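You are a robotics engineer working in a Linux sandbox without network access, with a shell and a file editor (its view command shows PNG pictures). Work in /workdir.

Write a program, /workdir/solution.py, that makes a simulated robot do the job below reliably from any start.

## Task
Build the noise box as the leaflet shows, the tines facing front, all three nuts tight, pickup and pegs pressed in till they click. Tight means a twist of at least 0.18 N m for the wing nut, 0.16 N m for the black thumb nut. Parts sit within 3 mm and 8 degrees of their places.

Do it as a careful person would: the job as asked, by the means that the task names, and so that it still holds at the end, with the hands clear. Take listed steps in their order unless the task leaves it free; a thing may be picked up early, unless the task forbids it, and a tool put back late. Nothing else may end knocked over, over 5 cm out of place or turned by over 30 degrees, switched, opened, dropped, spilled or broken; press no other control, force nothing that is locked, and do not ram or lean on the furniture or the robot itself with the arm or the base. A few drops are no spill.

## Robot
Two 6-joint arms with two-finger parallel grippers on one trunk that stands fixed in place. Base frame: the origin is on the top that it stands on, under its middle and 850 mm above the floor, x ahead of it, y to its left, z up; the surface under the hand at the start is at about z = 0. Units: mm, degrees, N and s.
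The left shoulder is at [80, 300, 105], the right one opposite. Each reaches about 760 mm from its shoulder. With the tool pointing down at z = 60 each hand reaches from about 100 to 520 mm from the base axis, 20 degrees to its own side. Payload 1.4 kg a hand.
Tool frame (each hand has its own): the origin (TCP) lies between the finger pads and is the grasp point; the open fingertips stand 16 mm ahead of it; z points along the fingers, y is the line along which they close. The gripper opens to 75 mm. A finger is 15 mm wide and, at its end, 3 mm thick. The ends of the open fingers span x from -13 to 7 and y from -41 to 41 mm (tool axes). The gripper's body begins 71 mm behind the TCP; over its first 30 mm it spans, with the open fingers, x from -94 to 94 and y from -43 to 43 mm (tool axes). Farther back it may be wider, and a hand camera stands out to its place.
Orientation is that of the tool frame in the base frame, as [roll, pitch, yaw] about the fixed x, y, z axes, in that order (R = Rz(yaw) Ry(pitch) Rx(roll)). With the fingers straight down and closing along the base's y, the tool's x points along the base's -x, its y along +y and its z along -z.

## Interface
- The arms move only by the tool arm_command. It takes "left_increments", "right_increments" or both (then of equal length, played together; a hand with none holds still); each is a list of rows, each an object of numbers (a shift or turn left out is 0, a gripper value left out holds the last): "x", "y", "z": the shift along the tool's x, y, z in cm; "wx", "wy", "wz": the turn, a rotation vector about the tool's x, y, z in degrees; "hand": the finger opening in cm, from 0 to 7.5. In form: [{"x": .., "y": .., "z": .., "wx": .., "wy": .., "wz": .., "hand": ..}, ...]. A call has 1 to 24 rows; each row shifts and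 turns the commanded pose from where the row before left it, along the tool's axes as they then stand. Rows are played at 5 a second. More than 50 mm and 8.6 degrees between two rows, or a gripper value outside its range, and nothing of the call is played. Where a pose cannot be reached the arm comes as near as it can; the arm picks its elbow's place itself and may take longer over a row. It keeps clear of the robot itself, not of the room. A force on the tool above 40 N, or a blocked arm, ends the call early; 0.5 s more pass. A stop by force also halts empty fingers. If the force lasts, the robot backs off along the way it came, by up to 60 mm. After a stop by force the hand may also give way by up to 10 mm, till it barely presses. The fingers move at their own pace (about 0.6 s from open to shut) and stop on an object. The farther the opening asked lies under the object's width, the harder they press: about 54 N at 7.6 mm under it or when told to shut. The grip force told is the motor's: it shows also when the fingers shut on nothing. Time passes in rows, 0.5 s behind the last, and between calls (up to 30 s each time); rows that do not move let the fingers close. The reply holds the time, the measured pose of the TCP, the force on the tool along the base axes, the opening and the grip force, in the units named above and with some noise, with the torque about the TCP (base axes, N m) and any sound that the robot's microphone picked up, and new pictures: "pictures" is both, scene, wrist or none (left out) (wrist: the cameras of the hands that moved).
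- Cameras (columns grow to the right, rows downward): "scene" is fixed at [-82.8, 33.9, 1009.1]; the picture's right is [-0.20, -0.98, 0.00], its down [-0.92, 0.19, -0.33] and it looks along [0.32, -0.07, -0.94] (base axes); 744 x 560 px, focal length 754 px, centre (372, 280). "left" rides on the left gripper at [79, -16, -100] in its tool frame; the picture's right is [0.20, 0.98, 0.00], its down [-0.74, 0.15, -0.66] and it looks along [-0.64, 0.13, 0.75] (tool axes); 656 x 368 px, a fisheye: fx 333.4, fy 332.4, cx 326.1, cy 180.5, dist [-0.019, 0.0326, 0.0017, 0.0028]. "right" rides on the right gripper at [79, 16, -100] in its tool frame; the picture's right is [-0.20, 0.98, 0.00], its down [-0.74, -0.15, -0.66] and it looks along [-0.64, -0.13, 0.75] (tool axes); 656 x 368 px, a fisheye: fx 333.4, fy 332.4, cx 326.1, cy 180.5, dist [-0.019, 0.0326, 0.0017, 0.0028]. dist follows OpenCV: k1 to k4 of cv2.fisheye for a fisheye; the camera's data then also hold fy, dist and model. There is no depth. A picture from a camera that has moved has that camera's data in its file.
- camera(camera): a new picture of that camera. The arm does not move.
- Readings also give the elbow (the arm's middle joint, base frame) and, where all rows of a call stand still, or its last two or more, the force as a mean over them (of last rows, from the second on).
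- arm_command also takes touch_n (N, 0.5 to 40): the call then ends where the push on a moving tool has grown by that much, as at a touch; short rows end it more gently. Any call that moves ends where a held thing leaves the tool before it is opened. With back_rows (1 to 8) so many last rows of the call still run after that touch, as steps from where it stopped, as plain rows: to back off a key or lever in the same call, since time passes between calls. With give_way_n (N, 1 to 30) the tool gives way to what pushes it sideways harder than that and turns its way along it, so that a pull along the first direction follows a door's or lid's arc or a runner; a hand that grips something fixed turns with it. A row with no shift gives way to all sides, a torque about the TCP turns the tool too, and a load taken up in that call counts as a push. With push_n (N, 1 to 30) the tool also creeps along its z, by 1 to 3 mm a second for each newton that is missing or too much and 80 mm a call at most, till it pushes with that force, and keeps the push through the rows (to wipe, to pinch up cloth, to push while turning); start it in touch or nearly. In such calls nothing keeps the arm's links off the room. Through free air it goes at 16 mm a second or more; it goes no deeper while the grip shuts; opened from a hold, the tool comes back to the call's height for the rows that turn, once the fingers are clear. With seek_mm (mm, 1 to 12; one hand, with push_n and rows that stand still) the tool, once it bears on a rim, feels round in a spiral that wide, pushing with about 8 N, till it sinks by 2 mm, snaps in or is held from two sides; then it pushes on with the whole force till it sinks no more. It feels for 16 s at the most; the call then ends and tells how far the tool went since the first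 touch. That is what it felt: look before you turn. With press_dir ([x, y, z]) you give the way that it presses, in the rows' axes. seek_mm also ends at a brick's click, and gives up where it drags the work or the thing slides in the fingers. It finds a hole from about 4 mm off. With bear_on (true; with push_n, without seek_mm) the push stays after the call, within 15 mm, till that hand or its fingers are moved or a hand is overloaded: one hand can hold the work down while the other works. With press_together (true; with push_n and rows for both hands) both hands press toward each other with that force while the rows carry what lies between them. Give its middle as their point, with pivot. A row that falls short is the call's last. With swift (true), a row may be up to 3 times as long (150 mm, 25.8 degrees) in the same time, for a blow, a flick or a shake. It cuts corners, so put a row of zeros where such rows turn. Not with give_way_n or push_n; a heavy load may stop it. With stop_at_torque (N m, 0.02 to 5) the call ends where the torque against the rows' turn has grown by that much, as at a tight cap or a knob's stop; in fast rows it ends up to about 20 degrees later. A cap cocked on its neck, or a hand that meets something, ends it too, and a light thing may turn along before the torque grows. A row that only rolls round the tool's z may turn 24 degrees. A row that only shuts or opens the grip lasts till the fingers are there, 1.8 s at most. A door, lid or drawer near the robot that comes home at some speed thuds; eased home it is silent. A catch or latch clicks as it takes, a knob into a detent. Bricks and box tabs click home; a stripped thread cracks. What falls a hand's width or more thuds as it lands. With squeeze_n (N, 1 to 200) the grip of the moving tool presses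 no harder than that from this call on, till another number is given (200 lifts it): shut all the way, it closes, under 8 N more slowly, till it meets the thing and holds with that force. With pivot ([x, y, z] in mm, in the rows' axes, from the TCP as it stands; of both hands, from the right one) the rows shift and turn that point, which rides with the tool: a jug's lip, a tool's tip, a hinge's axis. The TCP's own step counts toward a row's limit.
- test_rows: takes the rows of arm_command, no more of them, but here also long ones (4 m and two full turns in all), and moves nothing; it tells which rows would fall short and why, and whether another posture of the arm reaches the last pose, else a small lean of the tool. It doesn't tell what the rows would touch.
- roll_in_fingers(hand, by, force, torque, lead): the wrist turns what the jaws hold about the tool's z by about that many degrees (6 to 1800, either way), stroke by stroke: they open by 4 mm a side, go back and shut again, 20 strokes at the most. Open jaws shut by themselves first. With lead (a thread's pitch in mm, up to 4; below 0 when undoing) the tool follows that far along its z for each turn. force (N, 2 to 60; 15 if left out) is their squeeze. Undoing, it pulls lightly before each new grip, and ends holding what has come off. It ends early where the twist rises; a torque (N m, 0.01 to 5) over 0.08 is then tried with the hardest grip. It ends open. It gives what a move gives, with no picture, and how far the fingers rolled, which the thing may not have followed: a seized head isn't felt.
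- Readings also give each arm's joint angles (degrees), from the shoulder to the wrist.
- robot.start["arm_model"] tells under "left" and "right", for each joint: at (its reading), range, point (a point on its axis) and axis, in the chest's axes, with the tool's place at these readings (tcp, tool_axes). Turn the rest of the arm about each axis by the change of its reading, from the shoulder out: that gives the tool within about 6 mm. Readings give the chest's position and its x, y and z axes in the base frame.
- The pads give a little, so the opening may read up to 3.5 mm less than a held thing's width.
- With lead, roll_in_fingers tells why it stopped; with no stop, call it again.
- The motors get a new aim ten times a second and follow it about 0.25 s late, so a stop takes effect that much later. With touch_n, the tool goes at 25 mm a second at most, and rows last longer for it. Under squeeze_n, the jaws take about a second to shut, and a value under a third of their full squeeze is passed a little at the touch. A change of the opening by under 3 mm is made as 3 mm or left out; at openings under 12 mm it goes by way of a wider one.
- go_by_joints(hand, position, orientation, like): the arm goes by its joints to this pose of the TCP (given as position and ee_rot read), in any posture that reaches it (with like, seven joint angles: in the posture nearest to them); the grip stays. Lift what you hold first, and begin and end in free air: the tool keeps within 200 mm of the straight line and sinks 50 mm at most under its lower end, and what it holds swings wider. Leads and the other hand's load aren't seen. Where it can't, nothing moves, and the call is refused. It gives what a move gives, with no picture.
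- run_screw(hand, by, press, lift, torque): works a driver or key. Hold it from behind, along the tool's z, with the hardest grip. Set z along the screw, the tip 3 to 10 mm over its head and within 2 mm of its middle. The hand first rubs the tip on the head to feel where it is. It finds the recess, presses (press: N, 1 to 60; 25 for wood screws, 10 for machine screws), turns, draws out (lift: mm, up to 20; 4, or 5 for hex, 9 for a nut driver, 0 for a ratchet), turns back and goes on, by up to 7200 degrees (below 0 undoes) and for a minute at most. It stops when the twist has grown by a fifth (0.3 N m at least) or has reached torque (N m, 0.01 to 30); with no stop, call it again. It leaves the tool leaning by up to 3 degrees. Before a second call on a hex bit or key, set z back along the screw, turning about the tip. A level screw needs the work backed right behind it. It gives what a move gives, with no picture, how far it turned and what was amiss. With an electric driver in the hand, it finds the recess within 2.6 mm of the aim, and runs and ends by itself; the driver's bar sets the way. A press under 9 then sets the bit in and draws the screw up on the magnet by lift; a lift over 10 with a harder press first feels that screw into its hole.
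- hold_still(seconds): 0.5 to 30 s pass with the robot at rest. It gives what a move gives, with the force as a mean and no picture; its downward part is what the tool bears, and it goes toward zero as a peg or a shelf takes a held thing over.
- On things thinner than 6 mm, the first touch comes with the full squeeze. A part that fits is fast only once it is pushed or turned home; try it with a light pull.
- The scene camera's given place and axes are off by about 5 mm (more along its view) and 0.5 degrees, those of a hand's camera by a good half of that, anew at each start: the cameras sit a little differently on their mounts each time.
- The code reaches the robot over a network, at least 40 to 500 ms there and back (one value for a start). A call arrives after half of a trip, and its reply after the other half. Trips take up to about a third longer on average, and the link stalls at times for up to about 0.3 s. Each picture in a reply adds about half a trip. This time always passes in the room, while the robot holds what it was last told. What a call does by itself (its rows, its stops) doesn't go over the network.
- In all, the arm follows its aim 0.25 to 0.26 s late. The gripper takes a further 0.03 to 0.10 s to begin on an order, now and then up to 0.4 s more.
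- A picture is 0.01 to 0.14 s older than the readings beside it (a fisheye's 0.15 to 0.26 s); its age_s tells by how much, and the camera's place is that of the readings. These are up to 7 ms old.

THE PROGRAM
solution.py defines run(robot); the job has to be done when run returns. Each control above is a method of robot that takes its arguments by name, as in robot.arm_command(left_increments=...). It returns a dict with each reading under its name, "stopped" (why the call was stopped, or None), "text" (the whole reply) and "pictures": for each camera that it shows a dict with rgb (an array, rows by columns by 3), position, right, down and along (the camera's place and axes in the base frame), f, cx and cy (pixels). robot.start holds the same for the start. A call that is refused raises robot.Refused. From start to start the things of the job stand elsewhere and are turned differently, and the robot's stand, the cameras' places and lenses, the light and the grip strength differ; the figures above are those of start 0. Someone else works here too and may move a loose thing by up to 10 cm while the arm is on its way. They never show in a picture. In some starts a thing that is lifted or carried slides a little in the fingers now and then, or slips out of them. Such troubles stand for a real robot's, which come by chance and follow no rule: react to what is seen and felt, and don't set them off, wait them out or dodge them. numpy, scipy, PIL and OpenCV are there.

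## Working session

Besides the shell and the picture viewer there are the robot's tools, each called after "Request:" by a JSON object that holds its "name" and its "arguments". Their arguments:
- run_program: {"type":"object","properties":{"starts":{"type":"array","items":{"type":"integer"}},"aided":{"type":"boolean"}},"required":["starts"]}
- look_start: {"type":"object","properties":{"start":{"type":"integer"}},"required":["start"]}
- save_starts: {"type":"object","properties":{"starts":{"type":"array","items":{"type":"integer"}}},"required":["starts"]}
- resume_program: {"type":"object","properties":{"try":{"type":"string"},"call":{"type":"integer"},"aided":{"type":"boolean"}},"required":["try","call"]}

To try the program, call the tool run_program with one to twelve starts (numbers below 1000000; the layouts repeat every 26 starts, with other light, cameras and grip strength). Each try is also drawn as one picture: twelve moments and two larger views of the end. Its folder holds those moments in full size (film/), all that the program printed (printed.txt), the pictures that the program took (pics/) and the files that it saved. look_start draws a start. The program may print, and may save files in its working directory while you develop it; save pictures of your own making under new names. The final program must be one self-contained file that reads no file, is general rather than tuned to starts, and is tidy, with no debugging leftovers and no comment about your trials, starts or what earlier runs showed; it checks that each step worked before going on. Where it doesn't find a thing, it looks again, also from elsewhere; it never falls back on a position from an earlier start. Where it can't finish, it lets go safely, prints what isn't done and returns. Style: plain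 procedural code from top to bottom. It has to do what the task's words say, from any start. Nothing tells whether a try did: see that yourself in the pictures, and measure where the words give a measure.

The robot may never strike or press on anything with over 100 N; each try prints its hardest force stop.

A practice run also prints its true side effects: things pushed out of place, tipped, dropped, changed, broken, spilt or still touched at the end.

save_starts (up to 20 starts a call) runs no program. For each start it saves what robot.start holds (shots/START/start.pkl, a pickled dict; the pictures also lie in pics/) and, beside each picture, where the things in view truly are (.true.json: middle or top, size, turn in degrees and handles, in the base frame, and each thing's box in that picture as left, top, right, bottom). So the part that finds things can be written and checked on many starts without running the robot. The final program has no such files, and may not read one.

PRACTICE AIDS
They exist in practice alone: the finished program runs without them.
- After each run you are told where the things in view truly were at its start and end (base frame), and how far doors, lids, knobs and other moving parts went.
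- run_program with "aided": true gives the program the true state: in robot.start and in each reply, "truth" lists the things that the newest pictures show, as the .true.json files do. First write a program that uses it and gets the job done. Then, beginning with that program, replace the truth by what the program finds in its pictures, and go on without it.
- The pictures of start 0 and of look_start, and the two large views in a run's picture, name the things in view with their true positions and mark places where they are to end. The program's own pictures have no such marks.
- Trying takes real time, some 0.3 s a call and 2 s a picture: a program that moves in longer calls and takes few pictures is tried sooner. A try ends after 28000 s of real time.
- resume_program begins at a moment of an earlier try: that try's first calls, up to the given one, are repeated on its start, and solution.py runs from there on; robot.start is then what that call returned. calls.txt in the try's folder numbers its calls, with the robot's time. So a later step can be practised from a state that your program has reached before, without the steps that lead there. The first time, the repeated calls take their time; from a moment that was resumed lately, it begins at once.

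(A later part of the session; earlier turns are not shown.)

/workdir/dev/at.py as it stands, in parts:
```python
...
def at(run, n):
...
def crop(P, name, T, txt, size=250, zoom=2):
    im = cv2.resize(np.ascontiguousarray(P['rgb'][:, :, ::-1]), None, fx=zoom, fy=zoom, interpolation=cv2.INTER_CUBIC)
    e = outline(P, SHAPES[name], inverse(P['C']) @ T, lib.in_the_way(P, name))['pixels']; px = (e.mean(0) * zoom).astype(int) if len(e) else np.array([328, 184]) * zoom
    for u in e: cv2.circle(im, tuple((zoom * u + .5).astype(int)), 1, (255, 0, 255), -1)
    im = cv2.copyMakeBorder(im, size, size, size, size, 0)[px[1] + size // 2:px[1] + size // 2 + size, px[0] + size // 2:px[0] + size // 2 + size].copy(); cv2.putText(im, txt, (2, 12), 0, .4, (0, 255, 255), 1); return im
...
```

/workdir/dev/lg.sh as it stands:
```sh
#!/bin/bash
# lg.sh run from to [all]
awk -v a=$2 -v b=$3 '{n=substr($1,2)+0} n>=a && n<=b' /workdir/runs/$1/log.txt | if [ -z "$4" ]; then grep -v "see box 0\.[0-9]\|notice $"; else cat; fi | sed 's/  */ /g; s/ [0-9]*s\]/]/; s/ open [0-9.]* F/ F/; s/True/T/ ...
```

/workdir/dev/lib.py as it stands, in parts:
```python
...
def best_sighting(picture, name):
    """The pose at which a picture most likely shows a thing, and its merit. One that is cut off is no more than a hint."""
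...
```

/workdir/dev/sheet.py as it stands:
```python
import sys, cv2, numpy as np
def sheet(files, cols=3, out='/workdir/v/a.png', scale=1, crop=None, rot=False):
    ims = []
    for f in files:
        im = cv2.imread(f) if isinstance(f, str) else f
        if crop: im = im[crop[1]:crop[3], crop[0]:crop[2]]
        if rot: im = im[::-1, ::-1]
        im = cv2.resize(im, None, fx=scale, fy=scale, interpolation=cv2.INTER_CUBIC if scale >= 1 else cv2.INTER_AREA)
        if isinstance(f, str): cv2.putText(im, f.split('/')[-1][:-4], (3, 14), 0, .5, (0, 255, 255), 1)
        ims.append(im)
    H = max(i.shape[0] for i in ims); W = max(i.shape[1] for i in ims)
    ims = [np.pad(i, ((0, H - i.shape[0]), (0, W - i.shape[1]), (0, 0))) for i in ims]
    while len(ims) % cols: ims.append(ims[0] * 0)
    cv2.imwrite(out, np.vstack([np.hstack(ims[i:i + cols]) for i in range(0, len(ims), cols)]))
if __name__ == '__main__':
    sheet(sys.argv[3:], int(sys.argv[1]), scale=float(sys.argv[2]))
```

Request:
{"name": "run_program", "arguments": {"starts": [167,168,169,170,171,172], "aided": true}}

```text
start 167: the program ran to its end; ended at 4544 s after 2147 calls; force stops 0; side effects: none; picture: runs/038_start167/film.png
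truly, at the start (base frame, mm): noise box body middle [196.0, -32.0, 55.0], turned -114.0 degrees; walnut bridge middle [397.0, -288.0, 5.0], turned -89.0 degrees; tine comb middle [412.0, 116.0, 5.0], turned -106.0 degrees; long black sleeve middle [190.0, -226.0, 15.0], turned -94.0 degrees; large bell middle [159.0, -315.0, 12.0], turned -71.0 degrees; short white sleeve middle [365.0, -145.0, 11.0], turned -94.0 degrees; small bell middle [251.0, -272.0, 10.0], turned -89.0 degrees; wing nut middle [430.0, -27.0, 9.0], turned -23.0 degrees; wing nut middle [397.0, -87.0, 9.0], turned 8.0 degrees; orange pickup middle [394.0, -187.0, 11.0], turned -98.0 degrees; black thumb nut middle [338.0, -227.0, 5.0], turned -115.0 degrees; short spring peg middle [282.0, 193.0, 36.0], turned -75.0 degrees; long spring peg middle [313.0, 247.0, 50.0], turned -75.0 degrees; red tone peg middle [228.0, 224.0, 35.0], turned -75.0 degrees; yellow tone peg middle [324.0, 204.0, 43.0], turned -75.0 degrees; green tone peg middle [239.0, 181.0, 51.0], turned -75.0 degrees
truly, at the end (base frame, mm): noise box body middle [196.0, -32.0, 55.0], turned -113.0 degrees; walnut bridge middle [211.0, 34.0, 48.0], turned 67.0 degrees; tine comb middle [190.0, 45.0, 58.0], turned -113.0 degrees; long black sleeve middle [198.0, -183.0, 15.0], turned -95.0 degrees; large bell middle [136.0, -100.0, 55.0], turned 147.0 degrees; small bell middle [136.0, -100.0, 82.0], turned 14.0 degrees; wing nut middle [200.0, 7.0, 76.0], turned 5.0 degrees; wing nut middle [224.0, 62.0, 76.0], turned -153.0 degrees; orange pickup middle [163.0, -33.0, 44.0], turned -30.0 degrees; black thumb nut middle [136.0, -100.0, 111.0], turned 161.0 degrees; short spring peg middle [225.0, -102.0, 61.0], turned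 -128.0 degrees; long spring peg middle [206.0, -146.0, 75.0], turned 114.0 degrees; red tone peg middle [288.0, 45.0, 60.0], turned -158.0 degrees; yellow tone peg middle [275.0, 14.0, 68.0], turned 138.0 degrees; green tone peg middle [261.0, -17.0, 76.0], turned -144.0 degrees; blue tone peg middle [248.0, -49.0, 84.0], turned -98.0 degrees
left wing nut OK 96+73 [([430,-27,9],0),([398,-86,9],0)] 
right wing nut OK 169+92 [([279,-6,52],0),([224,62,76],0)] 
black sleeve FAILED 296+335 [([198,-183,15],0)] there is no room to take |there is no room to take |there is no room to take |there is no room to take 
large bell FAILED 631+208 [([160,-315,12],0)]  is not seen on its seat| is not seen on its seat| is not seen on its seat| is not seen on its seat
white sleeve FAILED 839+357 [([324,-109,11],0)]  is not seen on its seat|there is no room to take |there is no room to take |there is no room to take 
small bell FAILED 1196+472 [([190,-131,53],0)]  is not seen on its seat| is not found| is not found| is not found
thumb nut OK 1668+80 [([338,-227,5],0)] 
red peg OK 1748+66 [([228,224,35],0)] 
yellow peg OK 1814+75 [([323,125,7],89)] 
short spring OK 1952+111 [([395,-70,8],90)] 
long spring OK 2063+84 [([359,121,8],90)]

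start 168: the program ran to its end; ended at 2656 s after 1329 calls; force stops 0; side effects: none; picture: runs/038_start168/film.png
truly, at the start (base frame, mm): noise box body middle [246.0, -23.0, 55.0], turned -83.0 degrees; walnut bridge middle [534.0, -256.0, 5.0], turned -94.0 degrees; tine comb middle [360.0, 195.0, 5.0], turned -115.0 degrees; long black sleeve middle [358.0, -215.0, 15.0], turned -102.0 degrees; large bell middle [258.0, -288.0, 12.0], turned -75.0 degrees; short white sleeve middle [251.0, -211.0, 11.0], turned -110.0 degrees; small bell middle [351.0, -287.0, 10.0], turned -60.0 degrees; wing nut middle [471.0, -25.0, 9.0], turned -48.0 degrees; wing nut middle [436.0, -92.0, 9.0], turned -10.0 degrees; orange pickup middle [424.0, -147.0, 11.0], turned -94.0 degrees; black thumb nut middle [375.0, -157.0, 5.0], turned -94.0 degrees; short spring peg middle [193.0, 205.0, 36.0], turned -99.0 degrees; long spring peg middle [244.0, 242.0, 50.0], turned -99.0 degrees; red tone peg middle [157.0, 255.0, 35.0], turned -99.0 degrees; yellow tone peg middle [237.0, 198.0, 43.0], turned -99.0 degrees; green tone peg middle [150.0, 212.0, 51.0], turned -99.0 degrees
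truly, at the end (base frame, mm): noise box body middle [246.0, -24.0, 55.0], turned -83.0 degrees; walnut bridge middle [226.0, 42.0, 48.0], turned -83.0 degrees; tine comb middle [202.0, 40.0, 58.0], turned -83.0 degrees; large bell middle [228.0, -112.0, 64.0], turned -8.0 degrees; small bell middle [229.0, -112.0, 91.0], turned -37.0 degrees; wing nut middle [229.0, 12.0, 76.0], turned -156.0 degrees; wing nut middle [222.0, 72.0, 76.0], turned -39.0 degrees; orange pickup middle [218.0, -41.0, 44.0], turned -52.0 degrees; black thumb nut middle [229.0, -113.0, 111.0], turned -134.0 degrees; short spring peg middle [306.0, -69.0, 61.0], turned 16.0 degrees; long spring peg middle [312.0, -117.0, 75.0], turned 41.0 degrees; red tone peg middle [286.0, 90.0, 60.0], turned 143.0 degrees; yellow tone peg middle [291.0, 56.0, 68.0], turned -98.0 degrees; green tone peg middle [142.0, 180.0, 18.0], turned 56.0 degrees; blue tone peg middle [299.0, -11.0, 84.0], turned 55.0 degrees; noise box leaflet middle [607.0, 63.0, 133.0], turned -88.0 degrees
truly, parts that move: fume fan switch turns from -12 (shut) to 12 (open) degrees: -12 at the start, -12 to -12 on the way, -12 at the end
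pickup OK 207+67 [([409,-154,11],0)] 
black sleeve OK 274+60 [([359,-215,15],0)] 
small bell OK 394+57 [([352,-287,10],0)] 
thumb nut OK 451+74 [([375,-157,5],0)] 
green peg FAILED 586+197 [([162,185,19],105)] the fingers do not get round |the fingers do not get round | is no longer in its place|the fingers do not get round 
blue peg OK 783+168 [([211,158,7],89)] 
short spring OK 951+175 [([234,148,8],90)]  is no longer in its place| cannot be fitted as it is held| cannot be fitted as it is held
long spring OK 1126+203 [([321,152,8],90)]  is no longer in its place| is no longer in its place

start 169: the program ran to its end; ended at 2708 s after 1420 calls; force stops 0; side effects: none; picture: runs/038_start169/film.png
truly, at the start (base frame, mm): noise box body middle [203.0, -24.0, 55.0], turned -98.0 degrees; walnut bridge middle [452.0, -285.0, 5.0], turned -84.0 degrees; tine comb middle [367.0, 68.0, 5.0], turned -113.0 degrees; long black sleeve middle [201.0, -206.0, 15.0], turned -85.0 degrees; large bell middle [233.0, -297.0, 12.0], turned -99.0 degrees; short white sleeve middle [325.0, -134.0, 11.0], turned -89.0 degrees; small bell middle [329.0, -280.0, 10.0], turned -57.0 degrees; wing nut middle [392.0, -52.0, 9.0], turned 1.0 degrees; wing nut middle [384.0, -143.0, 9.0], turned 2.0 degrees; orange pickup middle [339.0, -84.0, 11.0], turned -92.0 degrees; black thumb nut middle [367.0, -197.0, 5.0], turned -111.0 degrees; short spring peg middle [240.0, 208.0, 36.0], turned -68.0 degrees; long spring peg middle [264.0, 265.0, 50.0], turned -68.0 degrees; red tone peg middle [183.0, 232.0, 35.0], turned -68.0 degrees; yellow tone peg middle [281.0, 225.0, 43.0], turned -68.0 degrees; green tone peg middle [199.0, 192.0, 51.0], turned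 -68.0 degrees
truly, at the end (base frame, mm): noise box body middle [203.0, -24.0, 55.0], turned -98.0 degrees; walnut bridge middle [200.0, 45.0, 48.0], turned 82.0 degrees; tine comb middle [176.0, 49.0, 58.0], turned -98.0 degrees; large bell middle [163.0, -105.0, 64.0], turned 18.0 degrees; small bell middle [162.0, -105.0, 91.0], turned 14.0 degrees; wing nut middle [196.0, 16.0, 76.0], turned 0.0 degrees; orange pickup middle [171.0, -33.0, 44.0], turned 75.0 degrees; black thumb nut middle [163.0, -105.0, 111.0], turned -132.0 degrees; short spring peg middle [370.0, 276.0, 8.0], turned 0.0 degrees; long spring peg middle [242.0, -130.0, 75.0], turned -97.0 degrees; red tone peg middle [271.0, 76.0, 60.0], turned -49.0 degrees; yellow tone peg middle [266.0, 42.0, 68.0], turned -112.0 degrees; green tone peg middle [262.0, 8.0, 76.0], turned 64.0 degrees; blue tone peg middle [257.0, -26.0, 84.0], turned -168.0 degrees; noise box leaflet middle [555.0, -3.0, 133.0], turned -91.0 degrees; wooden peg rack middle [232.0, 228.0, 9.0], turned -68.0 degrees
truly, parts that move: fume fan switch turns from -12 (shut) to 12 (open) degrees: -12 at the start, -12 to -12 on the way, -12 at the end
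 
right wing nut OK 168+85 [([280,-17,52],0),([205,75,76],0)] 
pickup OK 253+131 [([340,-83,11],0)] 
black sleeve OK 384+97 [([287,-177,7],90)] 
large bell OK 481+61 [([215,-149,55],0)] 
small bell OK 570+67 [([237,-127,53],0)] 
thumb nut OK 637+84 [([262,-111,48],0)] 
red peg OK 721+191 [([255,164,7],88)]  does not go on|the arm was blocked; the commanded pose is now the measured one ["left hand out of reach, approached as far as the arm can: row 9 (row 9: the arm would meet the robot's body; short by 16.0 mm and 3.0 degrees)"]
yellow peg OK 912+63 [([281,224,43],0)] 
green peg OK 975+214 [([177,156,7],89)] row 4 (row 4: the arm would meet the robot's body; short by 6.0 mm and 0.0 degrees)"]|the way to  is blocked|row 2 (row 2: the arm would meet the robot's body; short by 4.0 mm and 2.0 degrees)"]|row 2 (row 2: the arm would meet the robot's body; short by 6.0 mm and 2.0 degrees)"]|row 2 (row 2: the arm would meet the robot's body; short by 8.0 mm and 3.0 degrees)"]|row 2 (row 2: the arm would meet the robot's body; short by 9.0 mm and 4.0 degrees)"]|row 2 (row 2: the arm would meet the robot's body; short by 10.0 mm and 4.0 degrees)"]|row 2 (row 2: the arm would meet the robot's body; short by 10.0 mm and 4.0 degrees)"]|row 4 (row 4: the arm would meet the robot's body; short by 7.0 mm and 3.0 degrees)"]|row 4 (row 4: the arm would meet the robot's body; short by 5.0 mm and 2.0 degrees)"]|row 2 (row 2: the arm would meet the robot's body; short by 3.0 mm and 4.0 degrees)"]|row 2 (row 2: the arm would meet the robot's body; short by 3.0 mm and 4.0 degrees)"]|row 2 (row 2: the arm would meet the robot's body; short by 4.0 mm and 5.0 degrees)"]|row 2 (row 2: the arm would meet the robot's body; short by 4.0 mm and 5.0 degrees)"]|row 2 (row 2: the arm would meet the robot's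 body; short by 3.0 mm and 4.0 degrees)"]|row 2 (row 2: the arm would meet the robot's body; short by 3.0 mm and 4.0 degrees)"]|row 2 (row 2: the arm would meet the robot's body; short by 3.0 mm and 4.0 degrees)"]|row 2 (row 2: the arm would meet the robot's body; short by 3.0 mm and 4.0 degrees)"]|row 2 (row 2: the arm would meet the robot's body; short by 3.0 mm and 4.0 degrees)"]|row 2 (row 2: the arm would meet the robot's body; short by 3.0 mm and 4.0 degrees)"]| is not down on its seat
blue peg OK 1189+76 [([200,159,7],89)] 
short spring FAILED 1265+118 [([241,208,36],0)]  is not seen in the fingers| is not seen in the fingers| is not seen in the fingers| is not seen in the fingers

start 170: the program ran to its end; ended at 1169 s after 607 calls; force stops 0; side effects: nb red is still touched; picture: runs/038_start170/film.png
truly, at the start (base frame, mm): noise box body middle [218.0, 1.0, 55.0], turned -75.0 degrees; walnut bridge middle [459.0, -260.0, 5.0], turned -90.0 degrees; tine comb middle [379.0, 75.0, 5.0], turned -88.0 degrees; long black sleeve middle [268.0, -248.0, 15.0], turned -79.0 degrees; large bell middle [171.0, -271.0, 12.0], turned -97.0 degrees; short white sleeve middle [217.0, -171.0, 11.0], turned -100.0 degrees; small bell middle [280.0, -300.0, 10.0], turned -101.0 degrees; wing nut middle [386.0, -10.0, 9.0], turned -14.0 degrees; wing nut middle [377.0, -99.0, 9.0], turned 32.0 degrees; orange pickup middle [401.0, -192.0, 11.0], turned -104.0 degrees; black thumb nut middle [300.0, -208.0, 5.0], turned -108.0 degrees; short spring peg middle [250.0, 229.0, 36.0], turned -83.0 degrees; long spring peg middle [288.0, 278.0, 50.0], turned -83.0 degrees; red tone peg middle [201.0, 267.0, 35.0], turned -83.0 degrees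; yellow tone peg middle [293.0, 234.0, 43.0], turned -83.0 degrees; green tone peg middle [206.0, 223.0, 51.0], turned -83.0 degrees
truly, at the end (base frame, mm): noise box body middle [218.0, 1.0, 55.0], turned -75.0 degrees; walnut bridge middle [189.0, 63.0, 48.0], turned -75.0 degrees; tine comb middle [165.0, 57.0, 58.0], turned -75.0 degrees; large bell middle [213.0, -89.0, 64.0], turned 82.0 degrees; small bell middle [212.0, -89.0, 91.0], turned -62.0 degrees; wing nut middle [181.0, 93.0, 76.0], turned -173.0 degrees; wing nut middle [196.0, 35.0, 76.0], turned -33.0 degrees; orange pickup middle [192.0, -20.0, 44.0], turned -23.0 degrees; black thumb nut middle [212.0, -89.0, 112.0], turned -167.0 degrees; short spring peg middle [250.0, 229.0, 36.0], turned -83.0 degrees; long spring peg middle [288.0, 278.0, 50.0], turned -83.0 degrees; red tone peg middle [220.0, 294.0, 20.0], turned 107.0 degrees; yellow tone peg middle [293.0, 234.0, 43.0], turned -83.0 degrees; green tone peg middle [206.0, 223.0, 51.0], turned -83.0 degrees; blue tone peg middle [245.0, 272.0, 59.0], turned -83.0 degrees; wooden peg rack middle [247.0, 250.0, 9.0], turned -83.0 degrees
pickup OK 165+64 [([399,-191,11],0)] 
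black sleeve OK 229+62 [([265,-163,15],0)] 
small bell OK 354+66 [([316,-204,15],15)] 
thumb nut OK 420+76 [([297,-186,5],0)] 
red peg FAILED 496+76 [([219,294,20],121)] there is no room to take | cannot be lifted| cannot be lifted| cannot be lifted| cannot be lifted| cannot be lifted| cannot be lifted
yellow peg FAILED 572+7 None the red peg cannot be lifted|the red peg cannot be lifted|the red peg cannot be lifted|the red peg cannot be lifted|the red peg cannot be lifted|the red peg cannot be lifted|the red peg cannot be lifted
green peg FAILED 579+7 None the red peg cannot be lifted|the red peg cannot be lifted|the red peg cannot be lifted|the red peg cannot be lifted|the red peg cannot be lifted|the red peg cannot be lifted|the red peg cannot be lifted
blue peg FAILED 586+7 None the red peg cannot be lifted|the red peg cannot be lifted|the red peg cannot be lifted|the red peg cannot be lifted|the red peg cannot be lifted|the red peg cannot be lifted|the red peg cannot be lifted
short spring FAILED 593+7 None the red peg cannot be lifted|the red peg cannot be lifted|the red peg cannot be lifted|the red peg cannot be lifted|the red peg cannot be lifted|the red peg cannot be lifted|the red peg cannot be lifted
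long spring FAILED 600+7 nodrop the red peg cannot be lifted|the red peg cannot be lifted|the red peg cannot be lifted|the red peg cannot be lifted|the red peg cannot be lifted|the red peg cannot be lifted|the red peg cannot be lifted|the red peg cannot be lifted

start 171: the program ran to its end; ended at 4962 s after 2035 calls; force stops 0; side effects: none; picture: runs/038_start171/film.png
truly, at the start (base frame, mm): noise box body middle [301.0, -23.0, 55.0], turned -92.0 degrees; walnut bridge middle [466.0, -290.0, 5.0], turned -62.0 degrees; tine comb middle [317.0, 209.0, 5.0], turned -101.0 degrees; long black sleeve middle [213.0, -198.0, 15.0], turned -101.0 degrees; large bell middle [208.0, -286.0, 12.0], turned -117.0 degrees; short white sleeve middle [294.0, -205.0, 11.0], turned -78.0 degrees; small bell middle [378.0, -274.0, 10.0], turned -88.0 degrees; wing nut middle [440.0, -41.0, 9.0], turned -6.0 degrees; wing nut middle [434.0, -86.0, 9.0], turned 22.0 degrees; orange pickup middle [306.0, -270.0, 11.0], turned -70.0 degrees; black thumb nut middle [455.0, -163.0, 5.0], turned -105.0 degrees; short spring peg middle [186.0, 149.0, 36.0], turned -90.0 degrees; long spring peg middle [230.0, 193.0, 50.0], turned -90.0 degrees; red tone peg middle [142.0, 193.0, 35.0], turned -90.0 degrees; yellow tone peg middle [230.0, 149.0, 43.0], turned -90.0 degrees; green tone peg middle [142.0, 149.0, 51.0], turned -90.0 degrees
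truly, at the end (base frame, mm): noise box body middle [301.0, -23.0, 55.0], turned -93.0 degrees; walnut bridge middle [292.0, 45.0, 48.0], turned 88.0 degrees; tine comb middle [268.0, 47.0, 58.0], turned -92.0 degrees; large bell middle [269.0, -108.0, 64.0], turned -14.0 degrees; short white sleeve middle [269.0, -108.0, 87.0], turned -35.0 degrees; small bell middle [309.0, -119.0, 65.0], turned -65.0 degrees; wing nut middle [454.0, -3.0, 9.0], turned 135.0 degrees; wing nut middle [402.0, 30.0, 6.0], turned -47.0 degrees; orange pickup middle [271.0, -36.0, 44.0], turned 1.0 degrees; black thumb nut middle [269.0, -108.0, 112.0], turned -177.0 degrees; short spring peg middle [353.0, -78.0, 61.0], turned 134.0 degrees; long spring peg middle [351.0, -126.0, 75.0], turned -156.0 degrees; red tone peg middle [360.0, 82.0, 60.0], turned -125.0 degrees; yellow tone peg middle [358.0, 48.0, 68.0], turned -95.0 degrees; green tone peg middle [357.0, 14.0, 76.0], turned -79.0 degrees; blue tone peg middle [206.0, 129.0, 20.0], turned 133.0 degrees
left wing nut FAILED 99+264 [([440,-41,9],0),([402,30,6],122)] there is no room to take |there is no room to take |there is no room to take | is not found
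right wing nut FAILED 363+306 [([454,-3,9],0),([402,30,6],122)] there is no room to take | is not found|there is no room to take |there is no room to take 
black sleeve OK 699+139 [([242,-164,15],0)] 
large bell OK 838+65 [([241,-276,12],0)] 
small bell FAILED 930+493 [([308,-121,66],46)]  is not found| is not found| is not found| is not found
yellow peg OK 1515+63 [([230,149,43],0)] 
blue peg FAILED 1611+134 [([206,130,20],105)] there is no room to take |there is no room to take |there is no room to take |there is no room to take 
short spring OK 1745+136 [([325,24,52],90)] the held thing left the tool; the commanded pose is now the measured one []| cannot be set down| is no longer in its place
long spring OK 1881+154 [([400,-188,8],90)]  is not seen in the fingers

start 172: the program ran to its end; ended at 4479 s after 1854 calls; force stops 0; side effects: none; picture: runs/038_start172/film.png
truly, at the start (base frame, mm): noise box body middle [295.0, 11.0, 55.0], turned -84.0 degrees; walnut bridge middle [437.0, -296.0, 5.0], turned -83.0 degrees; tine comb middle [442.0, 88.0, 5.0], turned -95.0 degrees; long black sleeve middle [163.0, -139.0, 15.0], turned -102.0 degrees; large bell middle [160.0, -222.0, 12.0], turned -58.0 degrees; short white sleeve middle [287.0, -250.0, 11.0], turned -72.0 degrees; small bell middle [312.0, -299.0, 10.0], turned -89.0 degrees; wing nut middle [423.0, -48.0, 9.0], turned -8.0 degrees; wing nut middle [356.0, -160.0, 9.0], turned -10.0 degrees; orange pickup middle [422.0, -140.0, 11.0], turned -84.0 degrees; black thumb nut middle [374.0, -266.0, 5.0], turned -71.0 degrees; short spring peg middle [265.0, 222.0, 36.0], turned -57.0 degrees; long spring peg middle [278.0, 282.0, 50.0], turned -57.0 degrees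; red tone peg middle [204.0, 235.0, 35.0], turned -57.0 degrees; yellow tone peg middle [302.0, 245.0, 43.0], turned -57.0 degrees; green tone peg middle [228.0, 198.0, 51.0], turned -57.0 degrees
truly, at the end (base frame, mm): noise box body middle [295.0, 11.0, 55.0], turned -84.0 degrees; walnut bridge middle [276.0, 77.0, 48.0], turned 96.0 degrees; tine comb middle [252.0, 75.0, 58.0], turned -84.0 degrees; large bell middle [276.0, -78.0, 64.0], turned 7.0 degrees; small bell middle [276.0, -77.0, 91.0], turned -77.0 degrees; wing nut middle [391.0, -3.0, 11.0], turned 1.0 degrees; wing nut middle [273.0, 107.0, 76.0], turned -39.0 degrees; orange pickup middle [266.0, -6.0, 44.0], turned -33.0 degrees; black thumb nut middle [340.0, -151.0, 5.0], turned -17.0 degrees; short spring peg middle [354.0, -36.0, 61.0], turned -174.0 degrees; long spring peg middle [358.0, -82.0, 75.0], turned 123.0 degrees; red tone peg middle [191.0, 254.0, 20.0], turned 61.0 degrees; yellow tone peg middle [495.0, 369.0, 7.0], turned 68.0 degrees; green tone peg middle [344.0, 56.0, 76.0], turned -45.0 degrees; blue tone peg middle [348.0, 23.0, 84.0], turned 28.0 degrees; noise box leaflet middle [603.0, -95.0, 133.0], turned -87.0 degrees
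truly, parts that move: fume fan switch turns from -12 (shut) to 12 (open) degrees: -12 at the start, -12 to -12 on the way, -12 at the end
left wing nut OK 99+96 [([423,-48,9],0),([353,-90,52],0)] 
right wing nut FAILED 195+531 [([390,-3,11],30),([273,107,76],0)]  did not get to its place| is no longer in its place| is no longer in its place|there is no room to take 
pickup OK 726+67 [([423,-142,11],0)] 
black sleeve OK 793+60 [([194,-116,15],0)] 
white sleeve OK 882+66 [([303,-138,11],0)] 
small bell OK 948+100 [([328,-205,10],180)] row 1 (row 1: the arm can't take that pose from this posture; short by 0.0 mm and 3.0 degrees)"]
thumb nut FAILED 1048+151 [([340,-151,5],180)] there is no room to take | is no longer in its place| is no longer in its place| is no longer in its place
red peg FAILED 1199+108 [([188,252,20],121)] there is no room to take |there is no room to take |there is no room to take |there is no room to take 
yellow peg FAILED 1307+124 [([495,369,7],89)] there is no way to |there is no way to |there is no way to |there is no room to take 
green peg OK 1431+103 [([144,196,7],89)] 
blue peg OK 1534+131 [([297,167,29],59)] 
long spring OK 1698+156 [([384,118,8],90)] the box is not seen| is not seen in the fingers| is not seen in the fingers
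```

```bash
cd /workdir/dev; ./lg.sh 038_start167 318 345 | grep "notice\|PLAN\|TROUBLE\|STATE" | head; ./lg.sh 038_start167 900 1000 | grep "notice\|PLAN\|TROUBLE\|STATE" | head -12; echo; ./lg.sh 038_start171 110 460 | grep "notice\|PLAN\|TROUBLE\|STATE\|FELL" | head -40
```

```text
[319] STATE 319 fell black sleeve
[900] notice white sleeve [420.9 -346.3 7.1] t90 h0 new
[900] PLAN white sleeve ('right', 'tilt 45') fallen [420.9 -346.3 7.1] t90 h0 fits False world 45 14
[926] notice white sleeve [396.4 -280.9 0] t0 h91 new
[926] PLAN white sleeve ('right', 'tilt 8')
[954] TROUBLE the white sleeve is not seen on its seat
[973] notice white sleeve [81.5 -409.4 7.1] t90 h160 new
[973] PLAN white sleeve None fallen [81.5 -409.4 7.1] t90 h160 fits None None None
[973] TROUBLE there is no room to take the white sleeve

[117] TROUBLE the left wing nut did not get to its place
[123] FELL [([440.0, -41.0, 9.0], 0), ([402.0, 30.0, 6.0], 122)]
[123] STATE 123 fell left wing nut
[138] notice left wing nut [395.2 21.0 6.9] t90 h44 new
[138] PLAN left wing nut None fallen [395.2 21.0 6.9] t90 h44 fits None None None
[138] TROUBLE there is no room to take the left wing nut
[153] notice left wing nut [393.5 23.4 6.9] t90 h36 new
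[153] PLAN left wing nut None fallen [393.5 23.4 6.9] t90 h36 fits None None None
[153] TROUBLE there is no room to take the left wing nut
[168] notice left wing nut [393.9 22.8 6.9] t90 h37 new
[168] PLAN left wing nut None fallen [393.9 22.8 6.9] t90 h37 fits None None None
[168] TROUBLE there is no room to take the left wing nut
[205] notice black sleeve [208.6 -200.5 0] t0 h-137 moved 9; large bell [202.8 -288.9 0] t0 h-138 moved 11
[219] notice left wing nut [281.3 -43.0 49.9] t90 h-160 new
[219] PLAN left wing nut ('right', 'tilt -39') fallen [281.3 -43.0 49.9] t90 h-160 fits False world 51 31.6
[227] notice stand [164.7 192.0 0] t0 h-32 moved 32
[250] notice leaflet [509.7 15.4 0] t0 h-20 moved 9
[269] notice leaflet [521.9 16.9 0] t0 h-19 moved 12
[273] notice leaflet [507.0 16.2 0] t0 h-20 moved 15
[282] notice stand [186.1 169.2 0] t0 h34 moved 31
[359] TROUBLE the left wing nut is not found
[363] STATE 363 before right wing nut
[363] PLAN right wing nut ('right', 'tilt 8')
[379] TROUBLE the right wing nut did not get to its place
[385] FELL [([454.0, -3.0, 9.0], 0), ([402.0, 30.0, 6.0], 122)]
[385] STATE 385 fell right wing nut
[396] notice leaflet [513.0 12.7 0] t0 h-23 moved 7; left wing nut [452.1 -8.9 0] t0 h-56 new
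[399] notice stand [165.5 190.9 0] t0 h-55 moved 30
[414] notice right wing nut [202.8 172.1 6.9] t90 h26 new
[414] PLAN right wing nut None fallen [202.8 172.1 6.9] t90 h26 fits None None None
[414] TROUBLE there is no room to take the right wing nut
[428] notice stand [186.1 169.1 0] t0 h-18 moved 30
[437] notice leaflet [508.4 5.2 0] t0 h-24 moved 9
[459] notice leaflet [511.6 13.2 0] t0 h-23 moved 9
```

```bash
cd /workdir/dev; python3 - <<'EOF'
import sys
from at import *
ims = []
for run, n, name in (('038_start171', 227, 'stand'), ('038_start171', 399, 'stand'), ('037_start159', 160, 'stand'), ('038_start171', 219, 'left wing nut'), ('038_start171', 414, 'right wing nut'), ('038_start171', 138, 'left wing nut'), ('038_start167', 973, 'white sleeve'), ('038_start167', 900, 'white sleeve')):
    P = at(run, n); fallen.clear()
    if name != 'stand': fallen.add(name)
    things.pop(name, None)
    if name == 'stand':
        pass
    T, w = lib.best_sighting(P, name); print(run, n, name, w, None if T is None else T[:3, 3].round())
    if T is not None: ims.append(crop(P, name, T, f'{n} {name} {w:.2f}', 330, 1 if name == 'stand' else 4))
sheet(ims, 4)
EOF
./lg.sh 038_start167 345 480 | grep "notice\|PLAN\|TROUBLE\|STATE" | head; grep -c "stand.*moved [2-9][0-9]" ../runs/035*/log.txt
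```

```text
038_start171 227 stand 1.4872453433744024 [164. 192.  -0.]
038_start171 399 stand 1.2792062083994251 [165. 191.  -0.]
037_start159 160 stand 1.4630875077951686 [274. 269.   0.]
038_start171 219 left wing nut 1.166084611415863 [282. -44.  50.]
038_start171 414 right wing nut 1.2470713996887208 [202. 175.   7.]
038_start171 138 left wing nut 1.2186415791511536 [394.  21.   7.]
038_start167 973 white sleeve 1.170091164112091 [  84. -409.    7.]
038_start167 900 white sleeve 1.574690424260639 [ 421. -346.    7.]
[358] notice leaflet [466.3 -74.7 0] t0 h166 moved 9
[385] notice stand [262.7 218.5 0] t0 h-135 moved 9
[432] notice black sleeve [198.9 -158.0 7.1] t90 h-99 new
[432] PLAN black sleeve None fallen [198.9 -158.0 7.1] t90 h-99 fits None None None
[432] TROUBLE there is no room to take the black sleeve
[452] notice black sleeve [76.3 -276.6 7.1] t90 h-40 new
[452] PLAN black sleeve None fallen [76.3 -276.6 7.1] t90 h-40 fits None None None
[452] TROUBLE there is no room to take the black sleeve
../runs/035_start144/log.txt:0
../runs/035_start145/log.txt:0
../runs/035_start146/log.txt:0
../runs/035_start147/log.txt:0
../runs/035_start148/log.txt:0
../runs/035_start149/log.txt:0
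../runs/035_start150/log.txt:0
../runs/035_start151/log.txt:0
../runs/035_start152/log.txt:0
../runs/035_start153/log.txt:0
../runs/035_start154/log.txt:0
../runs/035_start155/log.txt:0
```

View /workdir/v/a.png

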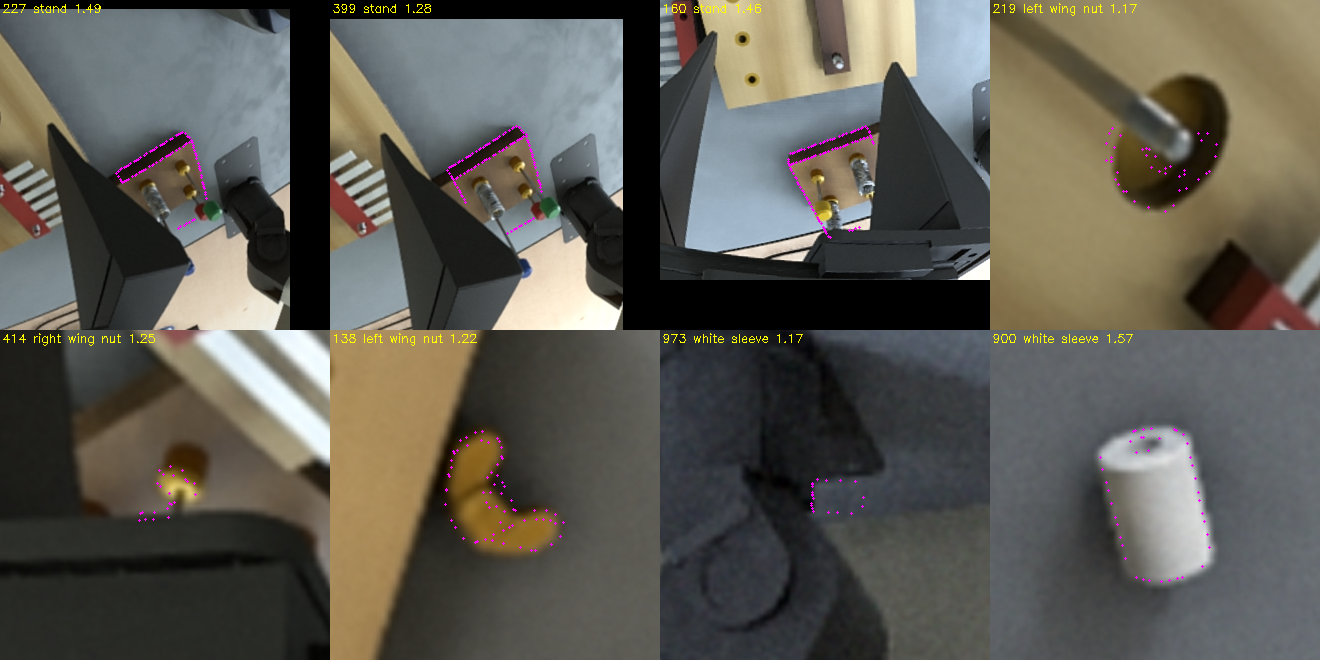

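```bash
cd /workdir/dev; ./lg.sh 038_start170 555 568 | cut -c1-130; echo; ./lg.sh 038_start169 1290 1383 | grep "notice\|PLAN\|TROUBLE\|load\|RELEASE\|LOCATED" | cut -c1-150 | head -14; echo; ./lg.sh 038_start172 1080 1150 | grep "notice\|PLAN\|TROUBLE\|see thumb\|LOCATED" | cut -c1-130 | head -12;  ./lg.sh 038_start172 1760 1854 | grep "PLAN\|TROUBLE\|load False" | cut -c1-150 | head -8
```

```text
[557] travel left T [211.2 295.2 93.4]
[558] see red peg 0.8 0.78/1.61 80 [0.2 0.3 0.7 0.5 1.9 0]
[560] see red peg 0.8 0.80/1.52 96 [-0.3 0.1 0.4 1.2 2.1 -0.8]
[560] settle T 0 [0.3 0 0.8 -0.1 0.6 -0.7]
[561] glide T [0.9 0.8 -0.7 0.2 -0.2 -0.4]
[562] see red peg 0.8 0.83/1.63 115 [-1.1 0.4 0.6 0.9 2.4 0.3]
[564] settle T 2 [-0.5 -0.1 0.3 0.1 -0.4 0]
[565] see red peg 0.8 0.81/1.57 116 [-1.0 0.7 0.1 0.8 1.7 1.4]
[567] load T 0.81/1.51 68 [-0.1 -0.3 0.4 -0.4 0.9 0] rel [-164.2 -1.8 3.8 -110.2 75.3 64.4] F [0 0.3 1.3]
[567] glide False [0 0 24.1 0 0 0]
[567] TROUBLE the red peg cannot be lifted
[568] glide False [0 0 24.2 0 0 0]
[568] TROUBLE the red peg cannot be lifted

[1304] PLAN short spring ('left', 'tilt 8')
[1317] load False 0.42/0.93 29 [-0.3 0.2 0 0.2 0.4 0] SLID 0.73/1.39 49 [4.5 -2.3 -0.9 -3.6 -6.9 0] rel [-287.5 -48.8 -25.3 -0.4 0.1 29.6] F [-0.2 -0.
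[1319] load False 0.35/0.90 27 [0 0 0 0 -0.1 0] SLID 0.68/1.32 52 [2.1 -1.4 0 -1.6 -2.2 0] rel [-287.6 -49.0 -1.2 -0.6 0.2 29.6] F [-0.2 0.2 -0.5]
[1319] TROUBLE the short spring is not seen in the fingers
[1322] load False 0.30/0.85 23 [0 0 0 0 0 0] SLID 0.69/1.31 52 [1.9 -1.3 0.2 -1.5 -2.3 0] rel [-287.7 -49.0 -1.2 -0.6 0.2 29.6] F [-0.6 -0.3 0]
[1322] TROUBLE the short spring is not seen in the fingers
[1325] load False 0.37/0.93 28 [0.1 0 0 -0.1 -0.1 0] SLID 0.69/1.33 52 [1.9 -1.2 0.2 -1.5 -2.3 0] rel [-287.7 -49.0 -1.1 -0.6 0.2 29.6] F [0 0.1 0.4]
[1325] TROUBLE the short spring is not seen in the fingers
[1327] load False 0.42/1.03 32 [0.5 -0.3 0.1 -0.5 -0.9 0] SLID 0.65/1.28 49 [2.2 -1.3 0 -1.4 -2.4 0] rel [-287.8 -49.0 -1.1 -0.6 0.2 29.6] F [-0.1 0 0
[1327] RELEASE ('[365.0 117.1 3.3] t54 h90', 'world -46', 'low 0')
[1354] notice short spring [361.9 109.1 8.5] t90 h89 new
[1357] LOCATED [361.2 110.1 7.3] t85 h88 3
[1357] PLAN short spring ('left', 'tilt 46') fallen [361.2 110.1 7.3] t85 h88 fits T world -39 16
[1367] load T 0.58/1.34 61 [0.4 -0.5 0 -0.3 -0.4 0] rel [-204.6 87.8 -28.2 116.5 3.6 -131.8] F [-0.4 -0.2 0.5]

[1084] notice thumb nut [24.8 -282.3 11.7] t90 h-81 new
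[1084] PLAN thumb nut None fallen [24.8 -282.3 11.7] t90 h-81 fits None None None
[1084] TROUBLE there is no room to take the thumb nut
[1117] notice thumb nut [327.9 -152.5 0] t0 h164 new
[1117] PLAN thumb nut ('right', 'tilt 0')
[1122] see thumb nut 0.9 0.87/1.24 68 [0 -0.3 -0.6 0 0 0]
[1124] see thumb nut 0.8 0.82/1.00 77 [-0.1 -0.6 -0.8 0 0 0]
[1126] see thumb nut 0 0.59/0.59 48 [-0.1 0 -0.4 0 0 0]
[1126] TROUBLE the thumb nut is no longer in its place
[1143] notice thumb nut [327.7 -152.3 0] t0 h63 new
[1143] PLAN thumb nut ('right', 'tilt -16')
[1147] see thumb nut 0.8 0.79/1.03 59 [0 0 0 0 0 0]
[1778] TROUBLE the box is not seen
[1792] load False 0.29/0.75 35 [-0.7 0 -0.3 0 0.4 0] SLID 0.42/1.06 50 [-1.3 -0.1 -1.1 -0.1 -0.8 0] rel [5.2 0.2 9.2 1.2 -1.8 1.6] F [-1.8 -0.3 5.0]
[1792] TROUBLE the long spring is not seen in the fingers
[1795] load False 0.36/0.85 44 [-0.8 -0.1 -0.4 -0.1 0.5 0] SLID 0.43/1.02 51 [-1.0 -0.3 -1.6 -0.1 5.0 -0.1] rel [5.7 0 10.6 1.2 -2.0 1.6] F [-1.2 0 0.
[1795] TROUBLE the long spring is not seen in the fingers
[1798] load False 0.39/0.95 47 [-0.5 -0.1 -0.7 -0.1 0.5 0] SLID 0.44/1.03 51 [-0.9 -0.2 -1.6 0 4.9 -0.1] rel [5.7 -0.2 11.0 1.1 -2.0 1.6] F [0.7 0.2 0
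[1823] PLAN long spring ('right', 'tilt -63') fallen [346.6 -351.1 9.0] t90 h118 fits T world 27 16
```

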